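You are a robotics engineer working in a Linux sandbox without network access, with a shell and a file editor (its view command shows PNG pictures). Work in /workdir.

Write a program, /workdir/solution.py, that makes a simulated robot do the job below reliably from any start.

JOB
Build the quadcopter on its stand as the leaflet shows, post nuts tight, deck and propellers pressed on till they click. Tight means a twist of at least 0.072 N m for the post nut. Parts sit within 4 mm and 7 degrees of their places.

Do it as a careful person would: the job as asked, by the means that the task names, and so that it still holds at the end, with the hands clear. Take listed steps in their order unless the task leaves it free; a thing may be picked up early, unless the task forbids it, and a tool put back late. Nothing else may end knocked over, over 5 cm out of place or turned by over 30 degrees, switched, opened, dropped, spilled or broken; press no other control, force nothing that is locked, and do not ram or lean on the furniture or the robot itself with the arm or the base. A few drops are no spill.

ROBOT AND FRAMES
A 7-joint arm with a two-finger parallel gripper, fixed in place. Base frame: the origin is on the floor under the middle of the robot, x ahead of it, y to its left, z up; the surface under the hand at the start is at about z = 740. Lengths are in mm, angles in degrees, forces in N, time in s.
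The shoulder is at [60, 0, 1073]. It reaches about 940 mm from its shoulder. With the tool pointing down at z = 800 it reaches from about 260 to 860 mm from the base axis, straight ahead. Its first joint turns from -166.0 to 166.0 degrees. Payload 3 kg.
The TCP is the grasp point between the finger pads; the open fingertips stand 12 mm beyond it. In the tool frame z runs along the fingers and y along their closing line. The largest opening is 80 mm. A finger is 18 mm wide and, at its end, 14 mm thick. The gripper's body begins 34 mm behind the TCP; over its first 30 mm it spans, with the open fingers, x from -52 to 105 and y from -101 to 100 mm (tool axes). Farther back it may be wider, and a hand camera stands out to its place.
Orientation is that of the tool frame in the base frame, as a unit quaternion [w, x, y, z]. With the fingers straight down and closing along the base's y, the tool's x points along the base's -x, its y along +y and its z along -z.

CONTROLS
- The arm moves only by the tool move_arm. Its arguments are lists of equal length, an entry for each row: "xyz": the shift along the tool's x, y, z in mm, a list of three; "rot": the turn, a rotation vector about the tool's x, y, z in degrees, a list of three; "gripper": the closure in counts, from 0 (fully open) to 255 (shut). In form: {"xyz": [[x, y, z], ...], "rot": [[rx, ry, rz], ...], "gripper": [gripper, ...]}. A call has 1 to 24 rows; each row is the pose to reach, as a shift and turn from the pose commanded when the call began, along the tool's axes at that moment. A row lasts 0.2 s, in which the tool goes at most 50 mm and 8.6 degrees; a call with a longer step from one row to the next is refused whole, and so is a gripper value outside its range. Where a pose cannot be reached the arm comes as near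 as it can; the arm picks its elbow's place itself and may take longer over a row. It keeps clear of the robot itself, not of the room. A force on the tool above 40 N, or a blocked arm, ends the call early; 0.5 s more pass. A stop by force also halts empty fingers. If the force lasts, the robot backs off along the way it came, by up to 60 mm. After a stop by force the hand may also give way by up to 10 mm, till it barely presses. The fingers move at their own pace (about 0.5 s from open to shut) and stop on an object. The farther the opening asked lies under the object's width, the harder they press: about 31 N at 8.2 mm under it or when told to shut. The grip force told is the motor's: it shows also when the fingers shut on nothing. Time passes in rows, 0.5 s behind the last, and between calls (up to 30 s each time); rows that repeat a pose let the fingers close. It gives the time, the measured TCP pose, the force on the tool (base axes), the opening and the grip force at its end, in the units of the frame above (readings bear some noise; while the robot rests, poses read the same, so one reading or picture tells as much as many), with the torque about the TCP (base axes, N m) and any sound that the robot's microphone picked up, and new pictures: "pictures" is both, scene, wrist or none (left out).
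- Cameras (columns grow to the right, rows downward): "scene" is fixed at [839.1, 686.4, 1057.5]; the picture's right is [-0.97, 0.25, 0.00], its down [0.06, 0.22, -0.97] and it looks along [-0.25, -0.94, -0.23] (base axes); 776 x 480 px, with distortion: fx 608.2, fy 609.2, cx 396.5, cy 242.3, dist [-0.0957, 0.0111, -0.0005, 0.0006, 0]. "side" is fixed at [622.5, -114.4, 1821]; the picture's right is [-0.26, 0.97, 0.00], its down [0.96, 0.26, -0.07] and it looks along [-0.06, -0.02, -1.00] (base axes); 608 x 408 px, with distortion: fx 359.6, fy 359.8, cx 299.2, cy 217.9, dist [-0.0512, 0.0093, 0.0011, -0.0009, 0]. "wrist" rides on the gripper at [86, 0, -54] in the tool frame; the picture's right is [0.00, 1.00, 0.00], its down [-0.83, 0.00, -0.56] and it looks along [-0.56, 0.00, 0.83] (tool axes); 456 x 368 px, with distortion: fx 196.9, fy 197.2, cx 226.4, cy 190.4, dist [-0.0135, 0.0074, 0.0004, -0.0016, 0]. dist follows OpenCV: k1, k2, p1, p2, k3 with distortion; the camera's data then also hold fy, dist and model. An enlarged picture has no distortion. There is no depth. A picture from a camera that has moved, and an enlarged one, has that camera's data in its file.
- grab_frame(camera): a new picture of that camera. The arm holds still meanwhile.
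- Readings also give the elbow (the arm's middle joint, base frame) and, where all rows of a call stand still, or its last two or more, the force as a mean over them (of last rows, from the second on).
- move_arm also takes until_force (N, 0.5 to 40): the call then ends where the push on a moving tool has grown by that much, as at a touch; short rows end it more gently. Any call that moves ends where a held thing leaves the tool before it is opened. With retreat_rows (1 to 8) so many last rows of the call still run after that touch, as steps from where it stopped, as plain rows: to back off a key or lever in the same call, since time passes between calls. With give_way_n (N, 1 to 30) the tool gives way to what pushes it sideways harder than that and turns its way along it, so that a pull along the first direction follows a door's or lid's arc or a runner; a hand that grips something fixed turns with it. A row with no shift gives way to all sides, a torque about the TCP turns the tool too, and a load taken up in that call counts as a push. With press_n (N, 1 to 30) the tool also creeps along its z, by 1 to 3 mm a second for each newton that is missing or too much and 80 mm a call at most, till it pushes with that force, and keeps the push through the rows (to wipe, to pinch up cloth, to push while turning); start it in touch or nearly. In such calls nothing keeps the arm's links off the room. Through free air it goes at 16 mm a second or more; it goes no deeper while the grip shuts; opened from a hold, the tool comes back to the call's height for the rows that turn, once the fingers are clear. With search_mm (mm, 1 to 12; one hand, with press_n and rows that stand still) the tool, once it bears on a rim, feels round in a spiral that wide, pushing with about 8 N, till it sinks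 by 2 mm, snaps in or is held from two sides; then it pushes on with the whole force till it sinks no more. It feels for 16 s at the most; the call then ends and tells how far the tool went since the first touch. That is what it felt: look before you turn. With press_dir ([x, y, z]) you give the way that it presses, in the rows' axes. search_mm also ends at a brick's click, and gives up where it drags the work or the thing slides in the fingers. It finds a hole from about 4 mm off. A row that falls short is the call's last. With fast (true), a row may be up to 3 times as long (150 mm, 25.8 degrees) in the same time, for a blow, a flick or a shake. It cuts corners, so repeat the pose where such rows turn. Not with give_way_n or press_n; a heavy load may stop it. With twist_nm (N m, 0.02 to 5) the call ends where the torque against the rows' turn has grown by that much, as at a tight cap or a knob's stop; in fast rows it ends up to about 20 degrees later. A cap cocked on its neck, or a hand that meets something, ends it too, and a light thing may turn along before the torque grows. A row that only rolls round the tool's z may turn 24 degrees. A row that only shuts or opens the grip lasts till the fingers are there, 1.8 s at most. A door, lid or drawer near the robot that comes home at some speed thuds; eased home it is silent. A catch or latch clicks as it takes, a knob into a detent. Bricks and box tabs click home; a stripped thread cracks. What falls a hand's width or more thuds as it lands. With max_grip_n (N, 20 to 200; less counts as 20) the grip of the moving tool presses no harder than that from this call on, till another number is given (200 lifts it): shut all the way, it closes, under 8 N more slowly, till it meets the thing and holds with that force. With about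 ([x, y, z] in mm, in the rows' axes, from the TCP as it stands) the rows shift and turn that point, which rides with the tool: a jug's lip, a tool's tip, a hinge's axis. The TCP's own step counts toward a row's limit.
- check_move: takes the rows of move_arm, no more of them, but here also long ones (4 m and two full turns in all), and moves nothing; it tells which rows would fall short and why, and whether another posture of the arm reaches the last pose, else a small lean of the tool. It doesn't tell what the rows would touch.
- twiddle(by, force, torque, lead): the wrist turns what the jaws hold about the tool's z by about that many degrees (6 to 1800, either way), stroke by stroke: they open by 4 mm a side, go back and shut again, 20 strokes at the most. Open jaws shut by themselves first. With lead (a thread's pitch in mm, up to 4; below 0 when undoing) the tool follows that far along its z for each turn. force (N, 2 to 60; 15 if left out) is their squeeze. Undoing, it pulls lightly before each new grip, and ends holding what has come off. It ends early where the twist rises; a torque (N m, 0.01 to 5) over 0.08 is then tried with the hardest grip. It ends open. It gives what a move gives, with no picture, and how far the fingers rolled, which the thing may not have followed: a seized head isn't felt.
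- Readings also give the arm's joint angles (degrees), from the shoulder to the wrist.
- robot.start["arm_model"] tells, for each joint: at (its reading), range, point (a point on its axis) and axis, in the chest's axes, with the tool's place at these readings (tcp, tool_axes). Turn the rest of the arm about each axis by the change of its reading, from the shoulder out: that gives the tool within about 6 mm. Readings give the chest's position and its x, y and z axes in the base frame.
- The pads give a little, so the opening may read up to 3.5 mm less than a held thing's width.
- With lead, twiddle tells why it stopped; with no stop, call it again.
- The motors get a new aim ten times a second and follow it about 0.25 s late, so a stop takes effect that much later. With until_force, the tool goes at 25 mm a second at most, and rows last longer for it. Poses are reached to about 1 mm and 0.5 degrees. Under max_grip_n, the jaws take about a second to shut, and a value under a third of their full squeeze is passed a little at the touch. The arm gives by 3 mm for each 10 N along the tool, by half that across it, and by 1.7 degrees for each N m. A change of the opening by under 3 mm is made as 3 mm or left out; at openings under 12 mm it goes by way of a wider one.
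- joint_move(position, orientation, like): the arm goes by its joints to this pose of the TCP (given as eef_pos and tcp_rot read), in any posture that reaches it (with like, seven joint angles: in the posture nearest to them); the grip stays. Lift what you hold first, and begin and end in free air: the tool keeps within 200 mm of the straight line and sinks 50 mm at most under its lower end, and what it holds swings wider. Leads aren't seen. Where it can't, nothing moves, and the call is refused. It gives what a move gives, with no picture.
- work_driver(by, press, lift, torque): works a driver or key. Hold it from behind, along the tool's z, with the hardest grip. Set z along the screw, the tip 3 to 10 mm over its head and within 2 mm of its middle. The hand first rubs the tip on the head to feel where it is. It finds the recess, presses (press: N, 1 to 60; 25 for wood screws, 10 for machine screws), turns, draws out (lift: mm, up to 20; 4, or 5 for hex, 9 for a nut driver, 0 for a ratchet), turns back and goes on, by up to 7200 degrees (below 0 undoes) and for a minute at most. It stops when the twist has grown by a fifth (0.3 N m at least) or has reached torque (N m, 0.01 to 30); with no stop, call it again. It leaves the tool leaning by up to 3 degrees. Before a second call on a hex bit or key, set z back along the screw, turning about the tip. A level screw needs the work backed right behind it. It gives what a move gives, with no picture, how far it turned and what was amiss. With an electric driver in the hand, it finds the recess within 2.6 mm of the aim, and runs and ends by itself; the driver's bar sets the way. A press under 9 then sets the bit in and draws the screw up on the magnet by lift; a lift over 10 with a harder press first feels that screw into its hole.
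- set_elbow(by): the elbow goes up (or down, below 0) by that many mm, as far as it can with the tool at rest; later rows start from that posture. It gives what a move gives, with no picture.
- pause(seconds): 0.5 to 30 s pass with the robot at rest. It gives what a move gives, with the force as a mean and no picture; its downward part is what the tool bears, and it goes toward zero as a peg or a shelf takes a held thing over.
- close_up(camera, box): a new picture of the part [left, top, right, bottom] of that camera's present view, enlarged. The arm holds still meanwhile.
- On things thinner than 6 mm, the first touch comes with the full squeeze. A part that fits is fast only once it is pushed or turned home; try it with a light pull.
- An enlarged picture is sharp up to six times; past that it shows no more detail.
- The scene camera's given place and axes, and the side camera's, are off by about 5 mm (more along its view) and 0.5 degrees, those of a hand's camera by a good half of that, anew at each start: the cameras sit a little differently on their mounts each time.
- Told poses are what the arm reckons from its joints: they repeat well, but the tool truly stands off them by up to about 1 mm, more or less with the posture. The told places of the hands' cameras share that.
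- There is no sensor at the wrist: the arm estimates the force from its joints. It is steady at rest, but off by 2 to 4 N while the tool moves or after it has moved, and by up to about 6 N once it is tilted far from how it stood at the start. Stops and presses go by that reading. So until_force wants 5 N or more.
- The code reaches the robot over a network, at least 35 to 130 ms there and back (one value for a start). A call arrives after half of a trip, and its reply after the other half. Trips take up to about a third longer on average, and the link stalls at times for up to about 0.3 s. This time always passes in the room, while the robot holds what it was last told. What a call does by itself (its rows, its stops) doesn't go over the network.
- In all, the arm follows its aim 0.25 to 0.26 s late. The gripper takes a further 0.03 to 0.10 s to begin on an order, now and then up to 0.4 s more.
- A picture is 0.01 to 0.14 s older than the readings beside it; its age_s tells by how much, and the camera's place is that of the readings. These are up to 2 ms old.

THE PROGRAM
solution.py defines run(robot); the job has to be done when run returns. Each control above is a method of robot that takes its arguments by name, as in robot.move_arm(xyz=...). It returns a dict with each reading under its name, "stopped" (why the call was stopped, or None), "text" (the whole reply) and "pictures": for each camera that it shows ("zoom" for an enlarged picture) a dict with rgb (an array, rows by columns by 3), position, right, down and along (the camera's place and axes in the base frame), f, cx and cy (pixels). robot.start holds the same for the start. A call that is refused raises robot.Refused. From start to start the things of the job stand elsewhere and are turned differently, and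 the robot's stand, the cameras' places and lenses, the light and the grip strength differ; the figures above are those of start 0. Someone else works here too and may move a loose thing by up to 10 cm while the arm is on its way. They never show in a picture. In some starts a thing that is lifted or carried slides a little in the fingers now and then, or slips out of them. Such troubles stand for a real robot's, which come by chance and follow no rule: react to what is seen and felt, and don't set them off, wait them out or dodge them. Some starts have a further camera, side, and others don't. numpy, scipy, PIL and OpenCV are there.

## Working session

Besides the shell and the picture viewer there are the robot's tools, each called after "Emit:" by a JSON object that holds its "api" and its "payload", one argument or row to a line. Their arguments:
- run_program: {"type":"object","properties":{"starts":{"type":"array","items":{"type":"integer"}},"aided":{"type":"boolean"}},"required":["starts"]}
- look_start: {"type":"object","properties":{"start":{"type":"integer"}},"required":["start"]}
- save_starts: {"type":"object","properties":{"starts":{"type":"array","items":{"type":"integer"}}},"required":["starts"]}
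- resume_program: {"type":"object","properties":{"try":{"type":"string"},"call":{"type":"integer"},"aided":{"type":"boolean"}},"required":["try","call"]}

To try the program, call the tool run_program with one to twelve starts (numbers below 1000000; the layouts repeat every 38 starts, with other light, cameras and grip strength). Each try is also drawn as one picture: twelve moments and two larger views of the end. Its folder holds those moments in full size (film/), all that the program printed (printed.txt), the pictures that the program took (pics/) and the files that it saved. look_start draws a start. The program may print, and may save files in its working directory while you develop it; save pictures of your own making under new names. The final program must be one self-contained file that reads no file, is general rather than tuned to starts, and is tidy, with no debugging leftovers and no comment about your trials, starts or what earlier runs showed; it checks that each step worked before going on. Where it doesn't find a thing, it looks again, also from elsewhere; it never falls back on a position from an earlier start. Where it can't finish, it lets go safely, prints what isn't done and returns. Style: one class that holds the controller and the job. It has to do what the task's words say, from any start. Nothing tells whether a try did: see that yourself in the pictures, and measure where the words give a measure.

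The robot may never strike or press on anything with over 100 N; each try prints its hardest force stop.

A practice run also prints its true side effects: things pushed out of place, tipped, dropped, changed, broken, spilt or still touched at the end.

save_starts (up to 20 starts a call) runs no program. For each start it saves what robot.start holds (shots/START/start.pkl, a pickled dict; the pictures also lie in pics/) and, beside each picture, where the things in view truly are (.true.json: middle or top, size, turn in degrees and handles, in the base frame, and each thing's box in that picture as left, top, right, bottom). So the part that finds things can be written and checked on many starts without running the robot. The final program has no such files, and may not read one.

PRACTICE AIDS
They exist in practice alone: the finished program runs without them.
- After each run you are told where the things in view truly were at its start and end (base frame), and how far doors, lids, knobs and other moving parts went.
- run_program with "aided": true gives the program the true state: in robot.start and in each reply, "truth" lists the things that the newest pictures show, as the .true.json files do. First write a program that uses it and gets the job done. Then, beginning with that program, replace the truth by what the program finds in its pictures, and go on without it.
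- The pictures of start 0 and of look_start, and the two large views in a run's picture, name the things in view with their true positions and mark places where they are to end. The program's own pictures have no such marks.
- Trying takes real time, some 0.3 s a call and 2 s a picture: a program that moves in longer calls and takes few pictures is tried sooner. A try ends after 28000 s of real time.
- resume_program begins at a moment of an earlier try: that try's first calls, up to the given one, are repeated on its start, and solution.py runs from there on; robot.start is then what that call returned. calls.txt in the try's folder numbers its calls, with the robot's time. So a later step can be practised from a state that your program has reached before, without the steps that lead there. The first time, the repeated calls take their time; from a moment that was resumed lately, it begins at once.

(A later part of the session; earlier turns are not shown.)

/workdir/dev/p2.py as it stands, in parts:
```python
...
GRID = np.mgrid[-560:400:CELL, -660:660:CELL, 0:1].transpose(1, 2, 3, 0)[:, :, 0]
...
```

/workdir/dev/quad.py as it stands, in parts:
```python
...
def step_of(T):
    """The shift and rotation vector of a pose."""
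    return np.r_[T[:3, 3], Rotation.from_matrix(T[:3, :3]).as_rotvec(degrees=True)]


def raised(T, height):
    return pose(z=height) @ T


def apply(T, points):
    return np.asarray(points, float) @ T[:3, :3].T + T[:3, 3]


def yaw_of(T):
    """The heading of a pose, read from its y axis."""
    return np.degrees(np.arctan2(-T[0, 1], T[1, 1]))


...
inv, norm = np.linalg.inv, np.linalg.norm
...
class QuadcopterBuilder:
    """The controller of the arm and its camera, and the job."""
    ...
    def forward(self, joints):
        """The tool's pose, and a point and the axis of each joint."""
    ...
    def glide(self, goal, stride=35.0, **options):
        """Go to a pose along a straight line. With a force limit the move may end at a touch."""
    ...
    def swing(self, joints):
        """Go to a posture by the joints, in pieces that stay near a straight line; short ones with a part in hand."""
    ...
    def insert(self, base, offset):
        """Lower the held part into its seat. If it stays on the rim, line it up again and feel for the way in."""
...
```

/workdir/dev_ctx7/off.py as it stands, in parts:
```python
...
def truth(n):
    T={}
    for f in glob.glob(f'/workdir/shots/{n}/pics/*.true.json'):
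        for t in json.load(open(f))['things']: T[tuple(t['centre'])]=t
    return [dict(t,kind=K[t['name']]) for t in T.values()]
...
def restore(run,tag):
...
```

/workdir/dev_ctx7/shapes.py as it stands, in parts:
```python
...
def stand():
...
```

```bash
cd /workdir; cat dev/p3.py dev/p5.py
```

```text
    def overview(self):
        """Pictures from above that cover the bench, from other places each time: enlarged ones, and whole ones."""
        near, wide = [], []
        for x, y in OVERVIEW + next(self.offsets):
            self.look_down(apply(self.stand, (x, y, 0)), 390, [(0, 22), (12, 10), (22, 0), (22, -15), (35, -15)])
            near.append(self.shoot(apply(self.stand, [(x + a, y + b, 0) for a in (-170, 170) for b in (-200, 200)])))
            wide.append(self.shoot())
        return near, wide

    def sample(self, view, image, height=0.0):
        """An image's values where a picture shows the map's cells at a height; -1 where it does not show them."""
        local = apply(inv(view["told"] @ self.mount) @ self.stand, GRID + (0, 0, height))
        image = np.where(view["masks"]["fingers"], -1, image).astype(np.float32)
        return cv2.remap(image, project(view, local).astype(np.float32), None, cv2.INTER_NEAREST, borderValue=-1)

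    def within(self, region, points):
        """Which points lie in a region of the map."""
        cells = np.round((apply(inv(self.stand), points) - GRID[0, 0])[..., :2] / CELL).astype(int)
        cells = np.clip(cells, 0, np.array(region.shape) - 1)
        return region[cells[..., 0], cells[..., 1]]

    def outline(self, view, things):
        """Where a picture shows some things."""
        image = np.zeros(view["smooth"].shape[:2], np.uint8)
        for thing in things:
            local = inv(view["told"] @ self.mount) @ thing["pose"]
            for points, _ in self.models[thing["kind"]]["solids"]:
                points = apply(local, points)
                if points[:, 2].min() > 5:
                    cv2.fillConvexPoly(image, cv2.convexHull(project(view, points).astype(np.int32)), 1)
        return image > 0

    def chart(self, views):
        """Map the table and its mats, and find the leaflet: the outline that hides the table from every side."""
        samples = {colour: np.array([self.sample(view, self.mask(view, colour)) for view in views])
                   for colour in ("mat", "green", "table")}
        seen = {colour: values.max(0) for colour, values in samples.items()}
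        mat = np.sum(samples["mat"] > 0.5, axis=0) > np.sum(samples["mat"] >= 0, axis=0) / 2
        green = span_of(seen["green"] > 0.5)
        table = span_of((seen["table"] > 0.5) | green)
        mat = rectangle_of(mat & span_of(mat & grown(table, -2), 3000))
        self.regions = {"table": table, "green": green, "mat": mat}
        bare = np.max(list(seen.values()), axis=0)
        covered = np.where(table & (bare >= 0), 1 - 2 * bare, 0).astype(np.float32)
        tries = []
        for yaw in np.arange(-40, 40, 1.5):
            kernel = np.zeros((141, 141), np.float32)
            for out, sign in ((-6, 1), (6, -1)):
                half = 210 + out
                rim = apply(pose(yaw=yaw), [(-90, -half, 0), (out, -half, 0), (out, half, 0), (-90, half, 0)])
                cv2.polylines(kernel, [np.round(rim[:, 1::-1] / CELL + 70).astype(np.int32)], False, sign, 2)
            score = cv2.filter2D(covered, -1, kernel / np.abs(kernel).sum(), borderType=cv2.BORDER_CONSTANT)
            tries.append((score.max(), *GRID.reshape(-1, 3)[score.argmax()], yaw))
        score, *place = max(tries)
        if score < 0.35:
            raise Setback("the leaflet is not to be seen")
        place = self.fit(self.models["leaflet"], self.stand @ pose(*place), views, (5, 5, 0, 0, 0, 1), (6, 4, 3))[0]
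        self.leaflet = {"kind": "leaflet", "pose": place}

    def cloud(self, thing):
        return apply(thing["pose"], self.models[thing["kind"]]["cloud"])

    def take_stock(self, near, wide, kinds):
        """Find the loose parts of some kinds anew: the likeliest ones that do not lie in one another."""
        self.loose = [thing for thing in self.loose if thing["kind"] not in kinds]
        bench, found = grown(self.regions["table"], 4), []
        for kind, view in itertools.product(kinds, near):
            for score, place in self.spot(kind, view, lambda points: self.within(bench, points),
                                          COUNTS.get(kind, 1) + 1, [self.leaflet] + self.built):
                if score > 0.35:
                    place, shown = self.fit(self.models[kind], place, [view], (3, 3, 5, 2, 2, 4), (3, 2, 1.5, 1))
                    found.append({"kind": kind, "pose": place, "score": score * shown ** 2, "eye": view["told"][:3, 3]})
        for thing in sorted(found, key=lambda thing: -thing["score"]):
            alike = [other for other in self.loose + self.built if other["kind"] in guises(thing["kind"])]
            if thing["score"] > 0.2 and len(alike) < COUNTS.get(thing["kind"], 1):
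                taken = cKDTree(np.vstack([np.zeros((1, 3))] + [self.cloud(other) for other in self.loose])[:, :2])
                if np.mean(taken.query(self.cloud(thing)[:, :2])[0] < 3) < 0.3:
                    T, model = thing["pose"], self.models[thing["kind"]]
                    ray = T[:3, 3] - thing.pop("eye")
                    guesses = [pose(*ray * (self.table + height - T[2, 3]) / ray[2]) @ T for height in (0, 10)]
                    thing["pose"] = self.best_fit(model, guesses, near + wide, (2, 2, 2, 2, 2, 2), (3, 2, 1.5))[0]
                    self.loose.append(thing)

    def bare(self, view):
        """Where a picture shows the bare table or a mat, and the place on the table behind each pixel."""
        mat, green = self.regions["mat"], self.regions["green"]
        lands = {"mat": grown(mat, 2), "green": grown(green, 2), "table": ~grown(mat, -1) & ~grown(green, -1)}
        pixels = np.indices(view["smooth"].shape[1::-1]).T
        places = self.ground(view, pixels.reshape(-1, 2), self.table).reshape(*pixels.shape[:2], 3)
        bare = sum(self.mask(view, colour) * self.within(land, places) for colour, land in lands.items()) > 0.7
        return grown(grown(bare, 2), -2) if view["f"] > 1.2 * self.wide["f"] else bare, places

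    def carve(self, views):
        """Map what else stands on the bench: the space in front of which no picture shows bare table or mat."""
        inner = grown(self.regions["table"], -6)
        on_mat = grown(self.regions["mat"], -1)
        known = self.loose + self.built + [self.leaflet, {"kind": "stand", "pose": self.stand}]
        images = []
        for view in views:
            bare, places = self.bare(view)
            bare |= grown(self.outline(view, known), 3)
            block = grown(self.mask(view, "table") > 0.4, 1) & self.within(on_mat, places)
            images.append([np.where(self.within(inner, places), free, -1) for free in (bare, bare | block)])
        points, below = [], inner
        for height in (9, 15, 23, 32, 45, 57, 70):
            seen = np.array([self.sample(view, pair[height > 10], height) for view, pair in zip(views, images)])
            sure = np.sum(seen == 0, axis=0) >= (1 if height < 10 else 2)
            below = inner & (seen.max(0) < 1) & (sure | below & (height > 10))
            below = binary_opening(below, np.ones((9, 9) if height > 32 else (2, 2)))
            kept = ~grown(below, -1) | (np.indices(inner.shape).sum(0) % 3 == 0)
            points.append(GRID[below & kept] + (0, 0, height))
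        rear = GRID[self.regions["table"]][:, 0].min()
        wall = np.mgrid[rear:rear + 1, -660:660:20, 0:700:20].reshape(3, -1).T
        self.scenery = np.vstack([apply(self.stand, np.vstack(points + [wall])), self.cloud(self.leaflet)])

    # ------------------------------------------------------------ the job

    def survey(self, kinds):
        """Look over the bench again for the loose parts of some kinds."""
        near, wide = self.overview()
        self.take_stock(near, wide, kinds)
        self.carve(near + wide)

    def get_ready(self):
        """Find the stand, calibrate the camera on it, and map the bench with its parts."""
        for _ in range(3):
            try:
                first = self.find_stand()
                near, wide = self.overview()
                self.calibrate(first + near)
                self.chart(near + wide)
                self.take_stock(near, wide, [kind for kind in SHAPES if kind != "nut"])
                return self.carve(near + wide)
            except Setback as why:
                self.report(why)
        raise Setback("the bench could not be mapped")

    def twiddle(self, by, **options):
        """Turn the nut between the fingers. Returns how far they rolled, and whether the twist was reached."""
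        reply = self.command("twiddle", by=by, lead=PITCH * np.sign(by), **options)
        self.opening = self.width
        return abs(reply.get("fingers rolled", 0.0)), "torque" in str(reply["stopped"])

    def tighten(self):
        """Run the held nut down its post until it is tight, and let it go. One that binds is taken off again."""
        held, self.held, turned = self.held, None, 0.0
        for twist in TWISTS:
            rolled, tight = self.twiddle(1800, torque=twist)
            turned += rolled
            if tight and turned > RUN_DOWN:
                self.held = held
                return self.let_go(2)
        for _ in range(3):
            self.twiddle(-1800)
            if abs(self.width - held["width"]) < 3:
                self.held, self.opening = held, 0
                raise Setback("the nut did not run down its post")
        raise Stuck("a nut neither goes down its post nor comes off")

    def press_on(self, thing, force):
        """Press the middle of a seated part with the shut fingertips."""
        face = thing["pose"] @ pose(z=PRESS_FACE[family(thing["kind"])])
        cloud, turn = self.nearby(face[:3, 3]), yaw_of(self.tool) - yaw_of(face)
        for lean, yaw in itertools.product((0, 12, -12), sorted(QUARTERS, key=lambda yaw: abs(wrap(yaw - turn)))):
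            tool = pose(*face[:3, 3], yaw_of(face) + yaw, lean) @ DOWN @ pose(9 * np.sign(lean), 0, -12)
            if self.ease(raised(tool, 3), 0, cloud) > 1:
                self.travel(raised(tool, 35))
                self.jaws(0)
                self.settle(raised(tool, 5))
                self.descend(raised(tool, -3), 6.0, 1.0)
                self.push(force, 10)
                self.glide(raised(self.tool, HOVER), 15.0)
                self.jaws(40)
                return
        raise Setback(f"the fingers have no room over the {thing['kind']}")

    def press_home(self):
        """Press the held part on until it clicks: the deck in the grip, else with the fingertips after letting go."""
        if self.held["kind"] == "deck" and not self.clicked:
            self.push(25, 10)
        thing = self.let_go(2)
        self.loose.append(thing)
        for force in (25, 30, 30):
            if not self.clicked:
                self.press_on(thing, force)
        if not self.clicked:
            raise Setback(f"the {thing['kind']} does not click")
        self.forget(thing)
        return thing

    def recover(self):
        """Lift the hand clear, put down what it still holds, and open it."""
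        self.glide(raised(self.tool, max(0.0, self.table + 110 - self.tool[2, 3])), 15.0)
        if self.held:
            self.set_down()
        self.jaws(80)

    def report(self, why):
        print("Trying again:", why)

    def install(self, kind, seats, fasten=None):
        """Fit a part of a kind in one of some seats, check it, and try again after setbacks. Returns the part."""
        for attempt in range(8):
            try:
                if attempt:
                    self.recover()
                if attempt in (3, 6):
                    self.survey(list(SHAPES))
                self.make_way({"kind": kind, "pose": seats[0][0]["pose"] @ seats[0][1]})
                base, offset = self.fetch(kind, seats)
                self.insert(base, offset)
                thing = fasten() if fasten else self.let_go(2)
            except Setback as why:
                self.report(why)
                continue
            seated = self.inspect(thing, base["pose"] @ offset)
            if seated or fasten:
                if not seated:
                    thing["pose"] = base["pose"] @ offset
                    print(f"The {kind} is fastened, but the pictures do not confirm its place.")
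                self.built.append(thing)
                return thing
            self.report(f"the {kind} does not sit right")
            self.loose.append(thing)
        raise Setback(f"the {kind} could not be fitted")

    def build(self):
        """The leaflet's steps."""
        stand = {"kind": "stand", "pose": self.stand}
        plate = self.install("plate", [(stand, pose(z=19.3))])
        arms = {yaw: self.install(kind, [(plate, pose(yaw=yaw) @ pose(58.15, 0, 3.2))])
                for kind, yaw in (("red arm", 45), ("red arm", 315), ("black arm", 135), ("black arm", 225))}
        self.install("power board", [(plate, pose(z=7.6, yaw=yaw)) for yaw in QUARTERS])
        for post in QUARTERS:
            seats = [(plate, pose(yaw=post) @ pose(20, 20, 10.9, yaw)) for yaw in range(0, 360, 45)]
            self.install("nut", seats, self.tighten)
        self.install("camera", [(plate, pose(48, 0, 3.1))])
        self.install("autopilot", [(plate, pose(z=26.8))])
        deck = self.install("deck", [(plate, pose(z=34.7, yaw=yaw)) for yaw in ENDS], self.press_home)
        self.install("battery", [(deck, pose(z=3.8, yaw=yaw)) for yaw in ENDS])
        for corner, colour in ((45, "white"), (225, "white"), (135, "orange"), (315, "orange")):
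            seats = [(arms[corner], pose(54.9, 0, 23.3, yaw)) for yaw in ENDS]
            self.install(colour + " propeller", seats, self.press_home)

    def retire(self):
        """End with empty, open fingers high over the bench. A part that finds no free place is set down below."""
        for _ in range(3):
            try:
                self.recover()
                self.glide(raised(self.tool, max(0.0, self.table + 220 - self.tool[2, 3])))
                return
            except Setback as why:
                self.report(why)
        if self.held:
            with contextlib.suppress(Setback):
                self.descend(raised(self.tool, self.table + 12 - self.tool[2, 3]))
                self.let_go()

    def work(self):
        """Do the job as far as it goes, and tell what is left."""
        try:
            self.get_ready()
            self.build()
        except Exception as why:  # Whatever ends the job early, the hand still has to get clear.
            print("Giving up:", why)
        self.retire()
        left = {kind: COUNTS.get(kind, 1) - sum(thing["kind"] == kind for thing in self.built) for kind in SHAPES}
        left = [f"{count} x {kind}" for kind, count in left.items() if count and kind != "lying nut"]
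        print("Not fitted: " + ", ".join(left) if left else "The quadcopter is built.")


def run(robot):
    QuadcopterBuilder(robot).work()
```

```bash
cd /workdir; cat /tmp/t14.py; echo ----; cat /tmp/t13.py; echo ----; cat dev/devrun.py; echo ----; cat dev/plan.py; echo ---; cat dev/stub.py; ls runs | tail -15
```

```text
import glob,re,numpy as np
np.set_printoptions(precision=0,suppress=True,linewidth=200)
for f in sorted(glob.glob('/workdir/runs/0[12]*/log.txt')):
    seen=[]
    for l in open(f):
        if 'REFUSED' in l:
            m=re.search(r"REFUSED (\w+) (.*?) from \[(.*?)\].*'position': (\[.*?\]).*'like': (\[.*?\])",l)
            if not m: print(f,l[:150]); continue
            like=np.array(eval(m[5]))
            if not any(abs(like-s).max()<8 for s in seen):
                seen.append(like); print(f.split('/')[3],m[2][:22],'from',np.array(m[3].split(),float),'pos',np.array(eval(m[4])),'like',like)
----
from off import *
np.set_printoptions(precision=1,suppress=True,linewidth=200)
b=restore('024_start54','10'); ims=[plan_view(b,0.6)]
t=[t for t in b.loose if t['kind']=='camera'][0]
print('shoulder',b.shoulder,'r',norm(b.middle(t)[:2]-b.shoulder[:2]),'bearing',b.bearing(b.middle(t)),'yaw',yaw_of(t['pose']))
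cloud=b.nearby(b.middle(t),t)
for g,w in SHIFTS['camera']:
    tool=t['pose']@g
    print(round(yaw_of(g)),round(slant_of(g[:3,2])),w,'az',round(wrap(np.degrees(np.arctan2(tool[1,2],tool[0,2]))-b.bearing(tool[:3,3]))),'room',round(b.room(tool,w+10,cloud),1),[b.posture(raised(tool,h),None,s) is not None for h,s in ((0,1),(0,.3),(45,1),(110,.4),(170,.4))])
b=restore('024_start26','14'); ims.append(plan_view(b,0.6))
sheet(ims,2)
----
import sys,time,pickle,traceback
sys.path.insert(0,'/workdir/dev')
from quad import *
import quad
np.set_printoptions(precision=2,suppress=True,linewidth=200)
KEYS="mean force,joints allow a turn about the tool's z of,stopped,text,clock,eef_pos,tcp_rot,wrist_force,torque,gripper_width,grasp_force,joint angles,elbow,chest position,chest axes,pictures,truth,arm_model,stops so far,strokes".split(",")
class Dev(QuadcopterBuilder):
    """logs fits and calls"""
    def __init__(s,robot):
        s.logf=open('log.txt','a'); s.n=0; s.pics=0; s.clock=0; s.last=None; s.t0=time.process_time()
        super().__init__(robot); s.n=0; s.truth=None
        class R:
            Refused=robot.Refused
            def __getattr__(_,name):
                def call(**k):
                    try: r=getattr(robot,name)(**k)
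                    except robot.Refused as e:
                        s.log('REFUSED',name,e,'from',s.joints,s.tool[:3,3],'to',{a:np.round(b,2).tolist() for a,b in k.items()} if name=='joint_move' else ''); raise
                    if name=='close_up': s.shot=r
                    if r.get('truth') is not None: s.truth=r['truth']
                    return r
                return call
        s.robot=R()
    def log(s,*a):
        print(f'[{s.n} t{s.clock:.0f}]',*a,file=s.logf,flush=True)
    def note(s,r):
        s.n+=1; s.clock=r.get('clock',0); s.reply=r
        if r.get('stopped') and 'as much as was asked' not in r['stopped']: s.log('   STOP:',r['stopped'][:100],'F',np.array(r['wrist_force']),'w',r['gripper_width'],'at',s.rel(pose(*r['eef_pos'])) if s.stand is not None else '')
        for key in r:
            if key not in KEYS and not key.startswith('stopped in'): s.log('   key:',key,r[key])
        return super().note(r)
    def shoot(s,*a,**k):
        b=s.tool; s.n+=1; s.view=super().shoot(*a,**k); d=step_of(inv(b)@s.tool)
        return s.view
    def rel(s,T): 
        T=inv(s.stand)@T; return f'{T[:3,3]} yaw {yaw_of(T):.1f} tilt {slant_of(T[:3,2]):.1f}'
    def fit(s,model,T,views,*a,**k):
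        r=super().fit(model,T,views,*a,**k); s.last=(model,r,views,a[2] if len(a)>2 else k.get('blockers',()))
        s.fits=getattr(s,'fits',[])+[s.last]; return r
    def snap(s,tag,T=None):
        c=[f for f in getattr(s,'fits',[]) if T is None or np.allclose(f[1][0],T,atol=1e-6)] or [s.last]
        model,(T,sh),views,bl=c[-1]; s.fits=[]; ims=[]
        for v in views[-2:]:
            im=np.clip(v['smooth'],0,255).astype(np.uint8)
            idx=s.visible(model,T,v,bl)
            for p in project(v,apply(inv(v['told']@s.mount)@T,model['points'][idx])): cv2.circle(im,(int(round(p[0])),int(round(p[1]))),0,(0,255,0),-1)
            ims.append(im)
        s.pics+=1; cv2.imwrite(f'o{s.pics:03d}_{tag.replace(" ","_")}.jpg',np.hstack(ims)[:,:,::-1],[1,92]); return f'shown {sh:.2f} o{s.pics:03d}'
    def locate(s,t):
        s.fits=[]; before=s.middle(t)
        try: super().locate(t)
        finally:
            n=len(s.fits); s.log('locate',t['kind'],s.rel(t['pose']),f'moved {norm(s.middle(t)-before):.1f} fits {n}',s.snap('loc_'+t['kind'],t['pose']) if s.last else '')
    def true_off(s,t):
        m=s.middle(t); c=[x for x in s.truth or [] if x['name'].split()[-1]==t['kind'].split()[-1].replace('autopilot','board')]
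        if not c: return ''
        x=min(c,key=lambda x:norm(x['centre']-m))
        return f"TRUE {np.round((x['centre']-m)@s.tool[:3,:3],1)} tilt {x['tilt']}" if norm(x['centre']-m)<40 else ''
    def check_held(s,*a,**k):
        s.fits=[]; b=s.held['pose']
        try: return super().check_held(*a,**k)
        finally:
            n=len(s.fits)
            if n: s.keep('held',s.view,kind=s.held['kind'],before=b,after=s.held['pose'])
            if s.held: s.log('  held',s.held['kind'],'w',s.width,'d',step_of(s.held['pose']@inv(b))[3:],'dp',s.held['pose'][:3,3]-b[:3,3],'fits',n,s.snap('held',s.tool@s.held['pose']) if n else '',s.true_off({**s.held,'pose':s.tool@s.held['pose']}))
    def remeasure(s,base,views):
        b=base['pose']
        try: return super().remeasure(base,views)
        finally: s.log('  base',base['kind'],step_of(inv(b)@base['pose']),s.snap('base'))
    def grasp(s,t,g,w,o):
        s.log('grasp',t['kind'],'grip',g[:3,3],f'yaw {yaw_of(g):.0f} lean {slant_of(g[:3,2]):.0f} w {w} o {o}')
        super().grasp(t,g,w,o)
    def descend(s,goal,*a,**k):
        r=super().descend(goal,*a,**k); s.log('  descend left',round(r,2),'err',step_of(inv(goal)@s.tool),'F',s.force); return r
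    def set_down(s,*a,**k):
        t=super().set_down(*a,**k); s.log('set down',t['kind'],s.rel(t['pose'])); return t
    def inspect(s,t,seat):
        r=super().inspect(t,seat); s.log('inspect',t['kind'],r,step_of(inv(seat)@t['pose']),s.snap('insp',t['pose']),s.true_off(t)); return r
    def state(s): return {k:getattr(s,k) for k in ('stand','table','scenery','regions','leaflet','loose','built','held','mount','gains','opening','eye')}
    def save(s,tag):
        s.log('SAVE',tag,f'cpu {time.process_time()-s.t0:.0f}'); pickle.dump(s.state(),open(f'state_{tag}.pkl','wb'))
def _keep(s,tag,v,**k):
    import pickle
    d=dict(tag=tag,n=s.n,rgb=s.shot['pictures']['zoom']['rgb'],told=v['told'],f=v['f'],centre=v['centre'],tool=v['tool'],width=v['width'],mount=s.mount,gains=s.gains,truth=s.truth,**k)
    with open('held.pkl','ab') as f: pickle.dump(d,f)
Dev.keep=_keep
_fp=Dev.fit_pads
def fit_pads(s,v,g):
    s.fits=[]; r=_fp(s,v,g); s.log('pads',r,round(max(f[1][1] for f in s.fits),2),'mount',step_of(s.mount),'table',round(s.stand[2,3],2)); return r
Dev.fit_pads=fit_pads
def left(s,base,off): return step_of(inv(base['pose']@off)@s.tool@s.held['pose']) if s.held else ''
def wrapm(name,before=None,after=None):
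    f=getattr(Dev,name)
    def g(s,*a,**k):
        if before: before(s,*a,**k)
        r=f(s,*a,**k)
        if after: after(s,r,*a,**k)
        return r
    setattr(Dev,name,g)
Dev.report=lambda s,why: (s.log('SETBACK',why),print('setback:',str(why)[:70]),s.save(f'back{s.n}'))
wrapm('install',lambda s,kind,*a: s.log('== INSTALL',kind),lambda s,*a: s.save(str(len(s.built))))
wrapm('drag',lambda s,t,tool,way: s.log('DRAG',t['kind'],s.rel(t['pose']),'tool',s.rel(tool)),lambda s,r,t,*a: s.log('  dragged to',s.rel(t['pose'])))
def ins(s,base,off): s.seat=(base,off)
wrapm('insert',ins,lambda s,r,b,o: s.log('  inserted',left(s,b,o)))
wrapm('push',lambda s,f,c,**k: s.log('  push',f,k,'from',left(s,*s.seat)),lambda s,r,*a,**k: s.log('  pushed',left(s,*s.seat),s.force,'clicked',s.clicked))
wrapm('press_on',lambda s,t,f: s.log('  press_on',f),lambda s,r,t,f: s.log('  press_on done',s.clicked))
wrapm('survey',lambda s,k: s.log('SURVEY',k),lambda s,r,k: s.log('  surveyed',len(s.loose)))
wrapm('get_ready',None,lambda s,r: (s.save('ready'),s.log(len(s.loose),'things')))
_tw=Dev.twiddle
STRIP=()
def twiddle(s,by,**k):
    r=_tw(s,by,**k); s.log('  twiddle',by,k,r,'z',round(s.tool[2,3],1),'F',s.force)
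    import os
    if r[1] and int(os.getcwd().split('start')[-1]) in STRIP and sum(t['kind']=='nut' for t in s.built)==3:
        for tq in (0.11,0.15,0.2,0.27,0.35): s.log('  STRIP',tq,_tw(s,90,torque=tq),s.reply['stopped'])
    return r
Dev.twiddle=twiddle
def whole(robot,state=None):
    b=Dev(robot)
    try: b.work()
    except Exception as e: b.log(traceback.format_exc()); print(repr(e),len(b.built))
    b.log('END',len(b.built),s_(b)); b.save('end')
def s_(b): return b.reply.get('stops so far')
----
"""offline dry run of the planner"""
from off import *
import time
class Sim(QuadcopterBuilder):
    def locate(s,t): pass
    def survey(s,k): pass
    def check_held(s): return True
    def travel(s,g):
        s.real_travel(g)
    def real_travel(s,g): QuadcopterBuilder.travel(s,g)
    def swing(s,j): s.joints=j; s.tool=s.forward(j)[0]
    def glide(s,g,*a,**k):
        s.tool=g; j=s.posture(g,s.joints); s.joints=s.joints if j is None else j; return {'stopped':None}
    def descend(s,g,*a,**k): s.glide(g); return 0
    def jaws(s,o): s.opening=o; s.width=o
    def grasp(s,t,g,w,o):
        s.travel(raised(t['pose']@g,HOVER))
        s.out.append(f"{t['kind'][:3]}{'' if slant_of(g[:3,2])<1 else '/%.0f'%slant_of(g[:3,2])}{'' if o-w>6 else 'n'}")
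        s.held={'kind':t['kind'],'width':w,'pose':inv(g)}; s.width=w; s.loose=[o for o in s.loose if o is not t]; s.glide(raised(t['pose']@g,HOVER))
        if t['pose'][2,3]>s.table+3:
            u=s.cloud(t); u[:,2]=s.table+10; s.scenery=np.vstack([s.scenery,u[norm(u[:,:2]-s.middle(t)[:2],axis=1)<28]])
    def insert(s,base,off):
        s.travel(raised(base['pose']@off@inv(s.held['pose']),55)); s.glide(base['pose']@off@inv(s.held['pose']))
    def tighten(s,*a): return s.let_go(2)
    def push(s,*a,**k): pass
    def press_on(s,t,f): super().press_on(t,f); s.clicked=True; s.out.append('P%.0f'%slant_of(s.tool[:3,2]))
    def press_home(s): s.clicked=False; return super().press_home()
    def rows(s,*a,**k): pass
    def settle(s,g): s.glide(g)
    def drag(s,t,*a):
        p=s.middle(t); super().drag(t,*a); s.out.append(f"DRAG{t['kind'][:3]}{norm(s.middle(t)-p):.0f}")
    def inspect(s,*a): s.out.append('|'); return True
    def report(s,why): raise why
    def set_down(s,*a,**k):
        t=super().set_down(*a,**k); s.out.append('v'); return t
def dry(b):
    b.__class__=Sim; b.out=[]; b.clicked=False; b.balked=[]; b.built=[]; b.held=None; b.glide(b.viewpoint(b.stand[:3,3],300,0,20,0))
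    try: b.build()
    except Setback as e: b.out.append('FAIL '+str(e))
    return ' '.join(b.out).replace(' |','|')
if __name__=='__main__':
    for n in sys.argv[1:]:
        t=time.time(); b=restore(n if '_' in n else f'014_start{n}','ready'); print(n,dry(b),f'{time.time()-t:.0f}s',flush=True)
---
import sys; sys.path.insert(0,'/workdir/dev')
from devrun import *
def run(robot): whole(robot)
021_start35
021_start36
021_start37
024_start26
024_start27
024_start30
024_start49
024_start50
024_start51
024_start53
024_start54
024_start55
024_start56
024_start57
024_start58
```

```bash
cd /workdir; grep -n -i "refus" runs/024_start54/calls.txt | head -5 | cut -c1-600; wc -l runs/024_start54/calls.txt; grep -n "REFUS\|refus" runs/024_start54/printed.txt | head -30 | cut -c1-300
```

```text
984 runs/024_start54/calls.txt
```

```bash
cd /workdir; dev/py /tmp/t14.py | cut -c1-220 | head -40; grep -m3 REFUSED runs/024_start54/log.txt | cut -c1-700; cat dev/off.py | head -80
```

```text
024_start54 it found no way there; from [  77.    0.   10.  152.  -25.   25. -100.] pos [-68. 342. 900.] like [113. -12.   0. 162. -29.  32. -71.]
024_start54 it found no way there; from [  84.  -15.    5.  149.  -14.   42. -110.] pos [-68. 342. 990.] like [116. -26.   0. 159. -20.  48. -80.]
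024_start54 it found no way there; from [  85.  -22.    5.  143.  -11.   55. -114.] pos [ -68.  342. 1070.] like [117. -33.   0. 152. -17.  62. -85.]
024_start54 it found no way there; from [ 66.  -0.  51. 110.   0.  70. -77.] pos [-128.  426. 1100.] like [ 91. -15.  26. 130.  -8.  67. -77.]
024_start54 it found no way there; from [ 87.  -4.  28. 133. -12.  53. -68.] pos [-74. 357. 900.] like [114.  -8.   0. 157. -25.  37. -59.]
024_start54 it found no way there; from [ 87.  -4.  28. 133. -12.  53. -68.] pos [-74. 357. 990.] like [116. -21.   0. 153. -19.  52. -66.]
024_start54 it found no way there; from [109.  -8.   7. 128. -12.  63. -70.] pos [ -74.  357. 1070.] like [117. -27.   0. 146. -16.  65. -70.]
024_start54 it found no way there; from [100.   0.  15. 110.  -0.  70. -87.] pos [-115.  431. 1066.] like [108. -14.   8. 135. -10.  58. -87.]
024_start54 it found no way there; from [ 67.  -0.  50. 110.   0.  70. -75.] pos [-152.  410. 1086.] like [ 97. -13.  25. 129. -11.  69. -66.]
024_start54 it found no way there; from [ 55.   0.  42. 110.  -0.  70. -65.] pos [-270.  452. 1128.] like [126.   0.   0. 110.   0.  70. -56.]
[99 t135] REFUSED joint_move it found no way there; nothing moved from [ 77.2   0.4  10.3 152.1 -25.4  24.9 -99.6] [ 82.2 432.7 883.5] to {'position': [-67.88, 341.65, 900.21], 'orientation': [-0.03, 0.96, 0.25, 0.13], 'like': [113.09, -11.87, 0.0, 161.96, -29.43, 31.54, -71.21]}
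[99 t135] REFUSED joint_move it found no way there; nothing moved from [ 77.2   0.4  10.3 152.1 -25.4  24.9 -99.6] [ 82.2 432.7 883.5] to {'position': [-67.88, 341.65, 900.21], 'orientation': [-0.03, 0.96, 0.25, 0.13], 'like': [113.09, -11.87, 0.0, 161.96, -29.43, 31.54, -71.21]}
[99 t135] REFUSED joint_move it found no way there; nothing moved from [ 77.2   0.4  10.3 152.1 -25.4  24.9 -99.6] [ 82.2 432.7 883.5] to {'position': [-67.88, 341.65, 900.21], 'orientation': [-0.03, 0.96, 0.25, 0.13], 'like': [113.09, -11.87, 0.0, 161.96, -29.43, 31.54, -71.21]}
import sys,pickle,json,numpy as np,cv2
sys.path.insert(0,'/workdir/dev')
from quad import *
from sheet import sheet
class Fake:
    def __init__(s,n=0):
        s.start=pickle.load(open(f'/workdir/shots/{n}/start.pkl','rb'))
def fat(v):
    v=dict(v); v['smooth']=v['smooth'].astype(np.float32); v['tone']=np.log(v['smooth']+25); v['masks']={}; return v
_b=None
def load(path,n=0):
    global _b
    if _b is None: _b=QuadcopterBuilder(Fake(n))
    d=pickle.load(open(path,'rb'))
    b=_b; b.stand=d['stand']; b.mount=d['mount']; b.gains=d['gains']; b.table=b.stand[2,3]
    return b,[fat(v) for v in d['views']],d
def img(v,g=1): return np.clip(v['smooth']*g,0,255).astype(np.uint8)
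def draw(b,im,v,model,T,col=(255,0,255),s=1):
    idx=b.visible(model,T,v)
    px=project(v,apply(inv(v['told']@b.mount)@T,model['points'][idx]))
    for p in px: cv2.circle(im,(int(round((p[0]+.5)*s-.5)),int(round((p[1]+.5)*s-.5))),0,col,-1)
    return im
def mosaic(b,vs,s=0.6,X=(300,-480),Y=(-620,620),z=0):
    xs=np.arange(X[0],X[1],-1/s)[::-1]; ys=np.arange(Y[0],Y[1],1/s)
    gx,gy=np.meshgrid(xs,ys,indexing='ij')
    P=apply(b.stand,np.c_[gx.ravel(),gy.ravel(),np.full(gx.size,z)])
    out=np.zeros((gx.size,3),np.uint8); best=np.full(gx.size,1e9)
    for v in vs:
        cam=v['told']@b.mount
        px=project(v,apply(inv(cam),P)).astype(np.float32)
        ok=(px>1).all(1)&(px[:,0]<454)&(px[:,1]<371)
        d=norm(P[:,:2]-cam[:2,3],axis=1); m=ok&(d<best)
        im=cv2.remap(img(v,b.gains),px.reshape(*gx.shape,2),None,cv2.INTER_LINEAR).reshape(-1,3)
        out[m]=im[m]; best[m]=d[m]
    return out.reshape(*gx.shape,3)
import glob
K={'frame plate':'plate','red motor arm':'red arm','black motor arm':'black arm','power board':'power board','autopilot board':'autopilot','flight camera':'camera','small battery':'battery','post nut':'nut','battery deck':'deck','orange propeller':'orange propeller','white propeller':'white propeller'}
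def truth(n):
    T={}
    for f in glob.glob(f'/workdir/shots/{n}/pics/*.true.json'):
        for t in json.load(open(f))['things']: T[tuple(t['centre'])]=t
    return [dict(t,kind=K[t['name']]) for t in T.values()]
def mid(b,kind,T):
    c=b.models[kind]['corners']; return apply(T,(c.min(0)+c.max(0))/2)
def world(b,vs,s=0.52):
    im=mosaic(b,vs,s).copy()
    def put(P,col):
        q=apply(inv(b.stand),P)
        for p,c in zip(q,col): cv2.circle(im,(int((p[1]+620)*s),int((p[0]+480)*s)),0,tuple(int(x) for x in c),-1)
    S=b.scenery[np.argsort(b.scenery[:,2])]
    put(S,cv2.applyColorMap(np.clip((S[:,2]-740)*3.5,0,255).astype(np.uint8),cv2.COLORMAP_TURBO)[:,0,::-1])
    for t in b.loose:
        P=b.cloud(t)[::4]; put(P,[(0,255,0)]*len(P))
        p=apply(inv(b.stand),t['pose'][:3,3]); cv2.putText(im,t['kind'][:3],(int((p[1]+620)*s)+6,int((p[0]+480)*s)-6),0,.35,(255,255,255),1)
    return im
def builder():
    global _b
    if _b is None: _b=QuadcopterBuilder(Fake(0))
    return _b
def helds(run):
    L=[]
    with open(f'/workdir/runs/{run}/held.pkl','rb') as f:
        while True:
            try: d=pickle.load(f)
            except EOFError: return L
            d['smooth']=cv2.GaussianBlur(d['rgb'].astype(np.float32),(0,0),0.7); d['tone']=np.log(d['smooth']+25); d['masks']={}; d['held']=[]; L.append(d)
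def restore(run,tag):
    b=builder(); b.__dict__.update(pickle.load(open(f'/workdir/runs/{run}/state_{tag}.pkl','rb')))
    n=int(run.split('start')[1])
    try:
        s=pickle.load(open(f'/workdir/shots/{n}/start.pkl','rb')); arm=s['arm_model']
        b.arm={k:np.array(arm[k],float) for k in ('at','range','point','axis')}; b.arm['axis']/=norm(b.arm['axis'],axis=1)[:,None]; b.arm['point']+=s['chest position']
        b.arm['tool']=b.frame(np.add(arm['tcp'],s['chest position']),arm['tool_axes']); b.shoulder=b.arm['point'][0]; b.note(s)
    except FileNotFoundError: pass
    return b
def plan_view(b,s=0.7,extra=()):
    im=np.full((int(800*s),int(1240*s),3),40,np.uint8)
    def px(P): q=apply(inv(b.stand),P); return np.c_[(q[:,1]+620)*s,(q[:,0]+480)*s].astype(int)
    for key,col in (('table',(110,90,50)),('mat',(70,90,110))):
        for p in px(apply(b.stand,GRID[b.regions[key]])): cv2.circle(im,tuple(p),2,col,-1)
```

```bash
cd /workdir; grep -m3 joint_move runs/024_start54/calls.txt | cut -c1-400; ls runs/024_start54 | grep -v jpg | head -30
```

```text
2 3.9 s joint_move
5 7.6 s joint_move
8 11.8 s joint_move
calls.txt
film
film.png
held.pkl
log.txt
pics
printed.txt
solution.py
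state_1.pkl
state_10.pkl
state_2.pkl
state_3.pkl
state_4.pkl
state_5.pkl
state_6.pkl
state_7.pkl
state_8.pkl
state_9.pkl
state_back124.pkl
state_back147.pkl
state_back166.pkl
state_back218.pkl
state_back243.pkl
state_back264.pkl
state_back283.pkl
state_back879.pkl
state_back887.pkl
state_back894.pkl
state_back928.pkl
state_back935.pkl
```

```bash
cd /workdir; cat > /tmp/t15.py <<'E'
from off import *
np.set_printoptions(precision=1,suppress=True,linewidth=200)
b=restore('024_start54','10')
print('stand',b.stand[:3,3],yaw_of(b.stand),'shoulder in stand',apply(inv(b.stand),b.shoulder))
for p in [(-68,342,900),(-128,426,1100),(-270,452,1128),(82,432,883)]: print(p,apply(inv(b.stand),p))
t=GRID[b.regions['table']]; print(t.min(0),t.max(0))
E
dev/py /tmp/t15.py; ls shots/54/pics 2>/dev/null; sed -n '/t135/,+3p' runs/024_start54/log.txt | grep -v REFUSED | head; grep -v REFUSED runs/024_start54/log.txt | sed -n 1,40p | cut -c1-170
```

```text
stand [314.2 457.5 739.5] -89.9643015240594 shoulder in stand [ 457.5 -254.4  333. ]
(-68, 342, 900) [ 115.4 -382.3  160.3]
(-128, 426, 1100) [  31.5 -442.2  360.4]
(-270, 452, 1128) [   5.5 -584.2  388.4]
(82, 432, 883) [  25.5 -232.2  143.4]
[-560. -400.    0.] [212. 656.   0.]
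[720 t1351] set down nut [  96. -196.    0.] yaw 21.1 tilt 0.1
[726 t1360] locate nut [  93.57 -196.54   -0.49] yaw -88.5 tilt 0.1 moved 2.5 fits 13 shown 0.91 o085
[726 t1360] grasp nut grip [-0.  0. 16.] yaw -0 lean 0 w 14 o 24
[736 t1372]   descend left -0.45 err [-0.25  0.14  0.45 -0.46 -0.12 -0.02] F [-1.2 -0.7 -0.1]
[50 t64] pads True 0.96 mount [-0.42 -1.36  4.42  0.    0.06  0.15] table 740.0
[50 t64] pads True 0.95 mount [-0.41 -1.36  4.39  0.    0.06  0.16] table 740.0
[50 t64] pads True 0.96 mount [-0.4  -1.89  4.62 -0.35  0.07  0.18] table 739.89
[50 t64] pads True 0.96 mount [-0.4  -2.02  4.69 -0.42  0.07  0.19] table 739.62
[50 t64] SAVE ready cpu 8
[50 t64] 18 things
[50 t64] == INSTALL plate
[56 t79] locate plate [-216.76 -311.23   -0.25] yaw -129.1 tilt 0.1 moved 0.7 fits 3 shown 0.89 o001
[56 t79] grasp plate grip [-1.79  0.   15.09] yaw -0 lean 30 w 55.8 o 65.8
[63 t90]   descend left 0.45 err [ 0.13 -0.07 -0.44  0.03  0.52 -0.03] F [ 0.1 -1.6  2.2]
[66 t93]   held plate w 54.8 d [-0.07  0.15  0.09] dp [-0.07 -0.    0.23] fits 1 shown 0.89 o002 
[76 t107]   held plate w 54.8 d [-0.01 -0.02 -0.09] dp [-0.11 -0.03  0.13] fits 1 shown 0.89 o003 
[77 t107]   base stand [-0.62 -0.19 -0.18  0.02 -0.05 -0.04] shown 0.91 o004
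[80 t110]   held plate w 54.8 d [-0.   -0.01 -0.07] dp [-0.13 -0.    0.04] fits 1 shown 0.85 o005 
[81 t110]   base stand [-0.28  0.01 -0.1  -0.   -0.01  0.02] shown 0.87 o006
[84 t113]   base stand [-0.02  0.06  0.07  0.01  0.   -0.  ] shown 0.86 o007
[87 t116]   base stand [0.11 0.03 0.08 0.01 0.   0.01] shown 0.87 o008
[89 t119]   descend left 1.14 err [ 0.37  0.05 -1.1  -0.1   0.33  0.13] F [-0.6 -0.2 -0.3]
[89 t119]   inserted [ 0.14  0.05  0.13  0.02  0.33 -0.17]
[98 t132] inspect plate True [ 0.7  -0.5  -0.77 -0.55 -0.29 -0.3 ] shown 0.85 o009 
[98 t132] SAVE 1 cpu 10
[98 t132] == INSTALL red arm
[124 t180] locate red arm [  78.93 -326.76   -0.01] yaw -29.0 tilt 2.0 moved 0.0 fits 0 shown 0.23 o010
[124 t180] SETBACK no clear way to a pose
[124 t180] SAVE back124 cpu 12
[147 t234] locate red arm [  78.93 -326.76   -0.01] yaw -29.0 tilt 2.0 moved 0.0 fits 0 shown 0.23 o011
[147 t234] SETBACK no clear way to a pose
[147 t234] SAVE back147 cpu 13
[166 t265] locate red arm [  78.93 -326.76   -0.01] yaw -29.0 tilt 2.0 moved 0.0 fits 0 shown 0.23 o012
[166 t265] SETBACK no clear way to a pose
[166 t265] SAVE back166 cpu 14
[167 t267] SURVEY ['plate', 'red arm', 'black arm', 'power board', 'nut', 'lying nut', 'camera', 'autopilot', 'deck', 'battery', 'white propeller', 'orange propeller']
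[193 t293]   surveyed 17
[218 t343] locate red arm [  78.22 -326.25    0.45] yaw -29.0 tilt 1.6 moved 0.0 fits 0 shown 0.70 o013
[218 t343] SETBACK no clear way to a pose
[218 t343] SAVE back218 cpu 22
[243 t386] locate red arm [  78.22 -326.25    0.45] yaw -29.0 tilt 1.6 moved 0.0 fits 0 shown 0.70 o014
[243 t386] SETBACK no clear way to a pose
[243 t386] SAVE back243 cpu 23
[264 t436] locate red arm [  78.22 -326.25    0.45] yaw -29.0 tilt 1.6 moved 0.0 fits 0 shown 0.70 o015
```

View /workdir/runs/024_start54/film.png

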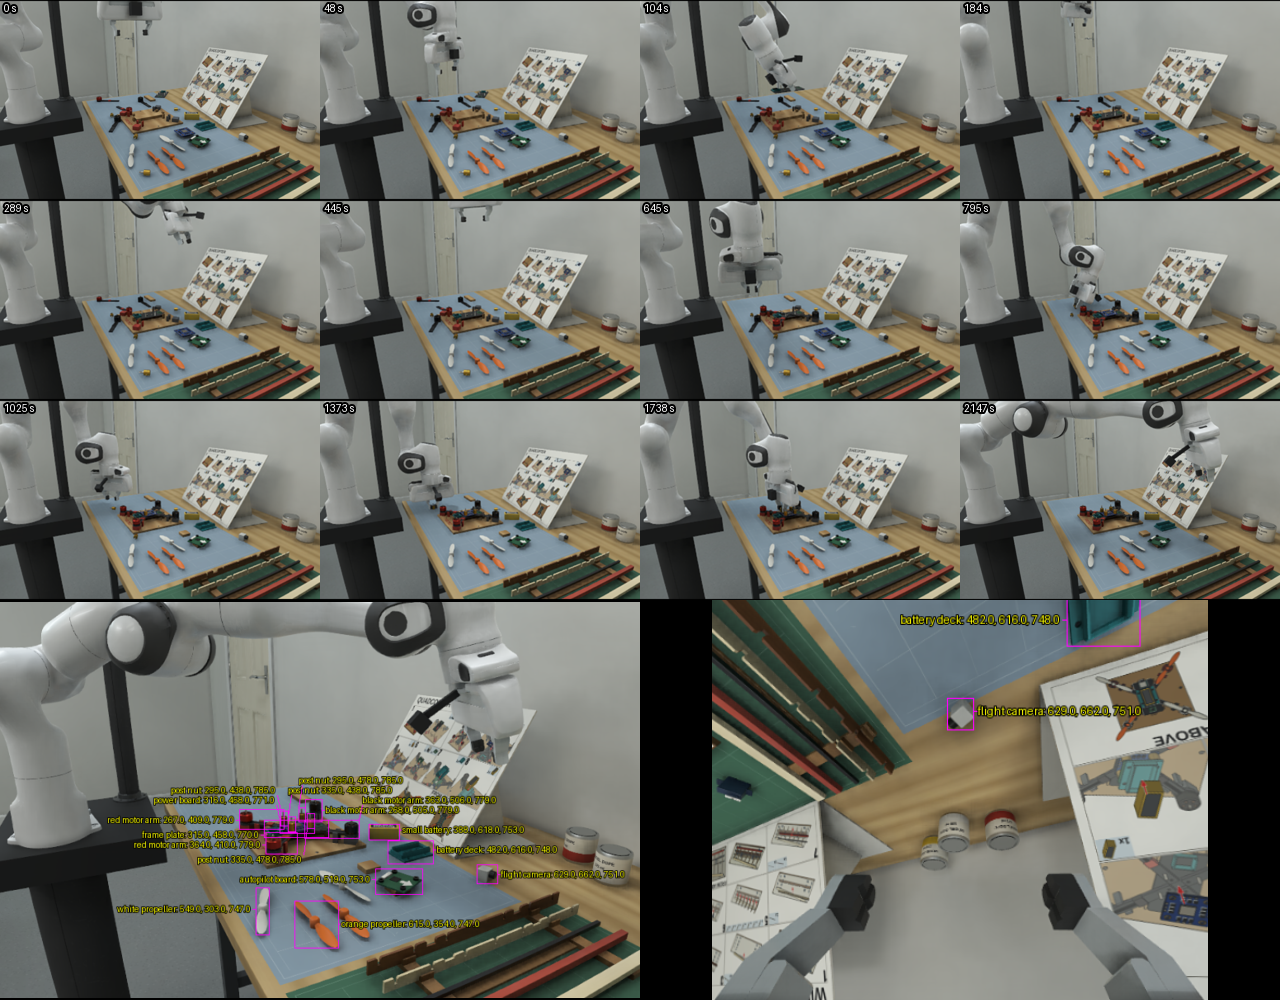

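```bash
cd /workdir; cat > solution.py <<'E'
import sys; sys.path.insert(0,'/workdir/dev')
from quad import *
def run(robot):
    b=QuadcopterBuilder(robot)
    b.glide(raised(b.tool,max(0,1100-b.tool[2,3])))
    for name,rest in (('up',[0,0,110,0,70]),('near',[-26,0,155,0,48])):
        for sign in (1,-1):
            b.swing(np.array([sign*70,*rest,-45.]))
            ok=70
            for q in range(74,160,4):
                try: b.swing(np.array([sign*q,*rest,-45.])); ok=q
                except Setback as e:
                    print(name,sign*ok,'ok; next:',str(e)[:70],np.round(b.joints),np.round(b.tool[:3,3]))
                    T=b.forward(np.array([sign*(q+6),*rest,-45.]))[0]; s=step_of(inv(b.tool)@T)
                    print('   ',robot.check_move(xyz=[s[:3].tolist()],rot=[s[3:].tolist()],gripper=[0])['text'][:200].replace('\n',' '))
                    break
            else: print(name,sign*ok,'all ok')
E
cat > /tmp/t16.py <<'E'
from off import *
import os
for n in sorted(map(int,os.listdir('/workdir/shots'))):
    T=truth(n); P=np.array([t['centre'] for t in T])-(60,0,0)
    if len(P): a=np.degrees(np.arctan2(P[:,1],P[:,0])); r=norm(P[:,:2],axis=1); print(n,len(T),round(a.min()),round(a.max()),'r',round(r.min()),round(r.max()),end=' | ')
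E
dev/py /tmp/t16.py
```

```text
0 16 -62 10 r 304 881 | 1 16 -38 66 r 230 773 | 2 16 -30 62 r 256 685 | 3 16 -9 49 r 424 889 | 4 16 -2 75 r 428 802 | 5 16 -38 59 r 266 798 | 6 16 -3 62 r 287 847 | 7 16 -3 69 r 298 848 | 8 16 -64 11 r 324 735 | 9 16 28 93 r 395 798 | 10 16 42 103 r 333 777 | 11 16 -31 66 r 278 794 | 12 16 -30 59 r 261 793 | 13 16 12 97 r 402 805 | 14 16 -78 9 r 224 827 | 15 16 35 103 r 293 764 | 16 16 27 102 r 366 873 | 17 16 -11 60 r 296 838 | 18 16 25 103 r 337 736 | 19 16 -15 58 r 298 789 | 26 16 -11 63 r 228 833 | 27 16 13 91 r 398 780 | 30 16 29 99 r 349 856 | 31 16 -18 62 r 285 769 | 35 16 -9 60 r 262 838 | 38 16 -62 10 r 304 881 | 39 16 -38 66 r 230 773 | 40 16 -30 62 r 256 685 | 41 16 -9 49 r 424 889 | 42 16 -2 75 r 428 802 | 43 16 -38 59 r 266 798 | 44 16 -3 62 r 287 847 | 45 16 -3 69 r 298 848 | 46 16 -64 11 r 324 735 | 47 16 28 93 r 395 798 | 48 16 42 103 r 333 777 | 52 16 -78 9 r 224 827 | 
```

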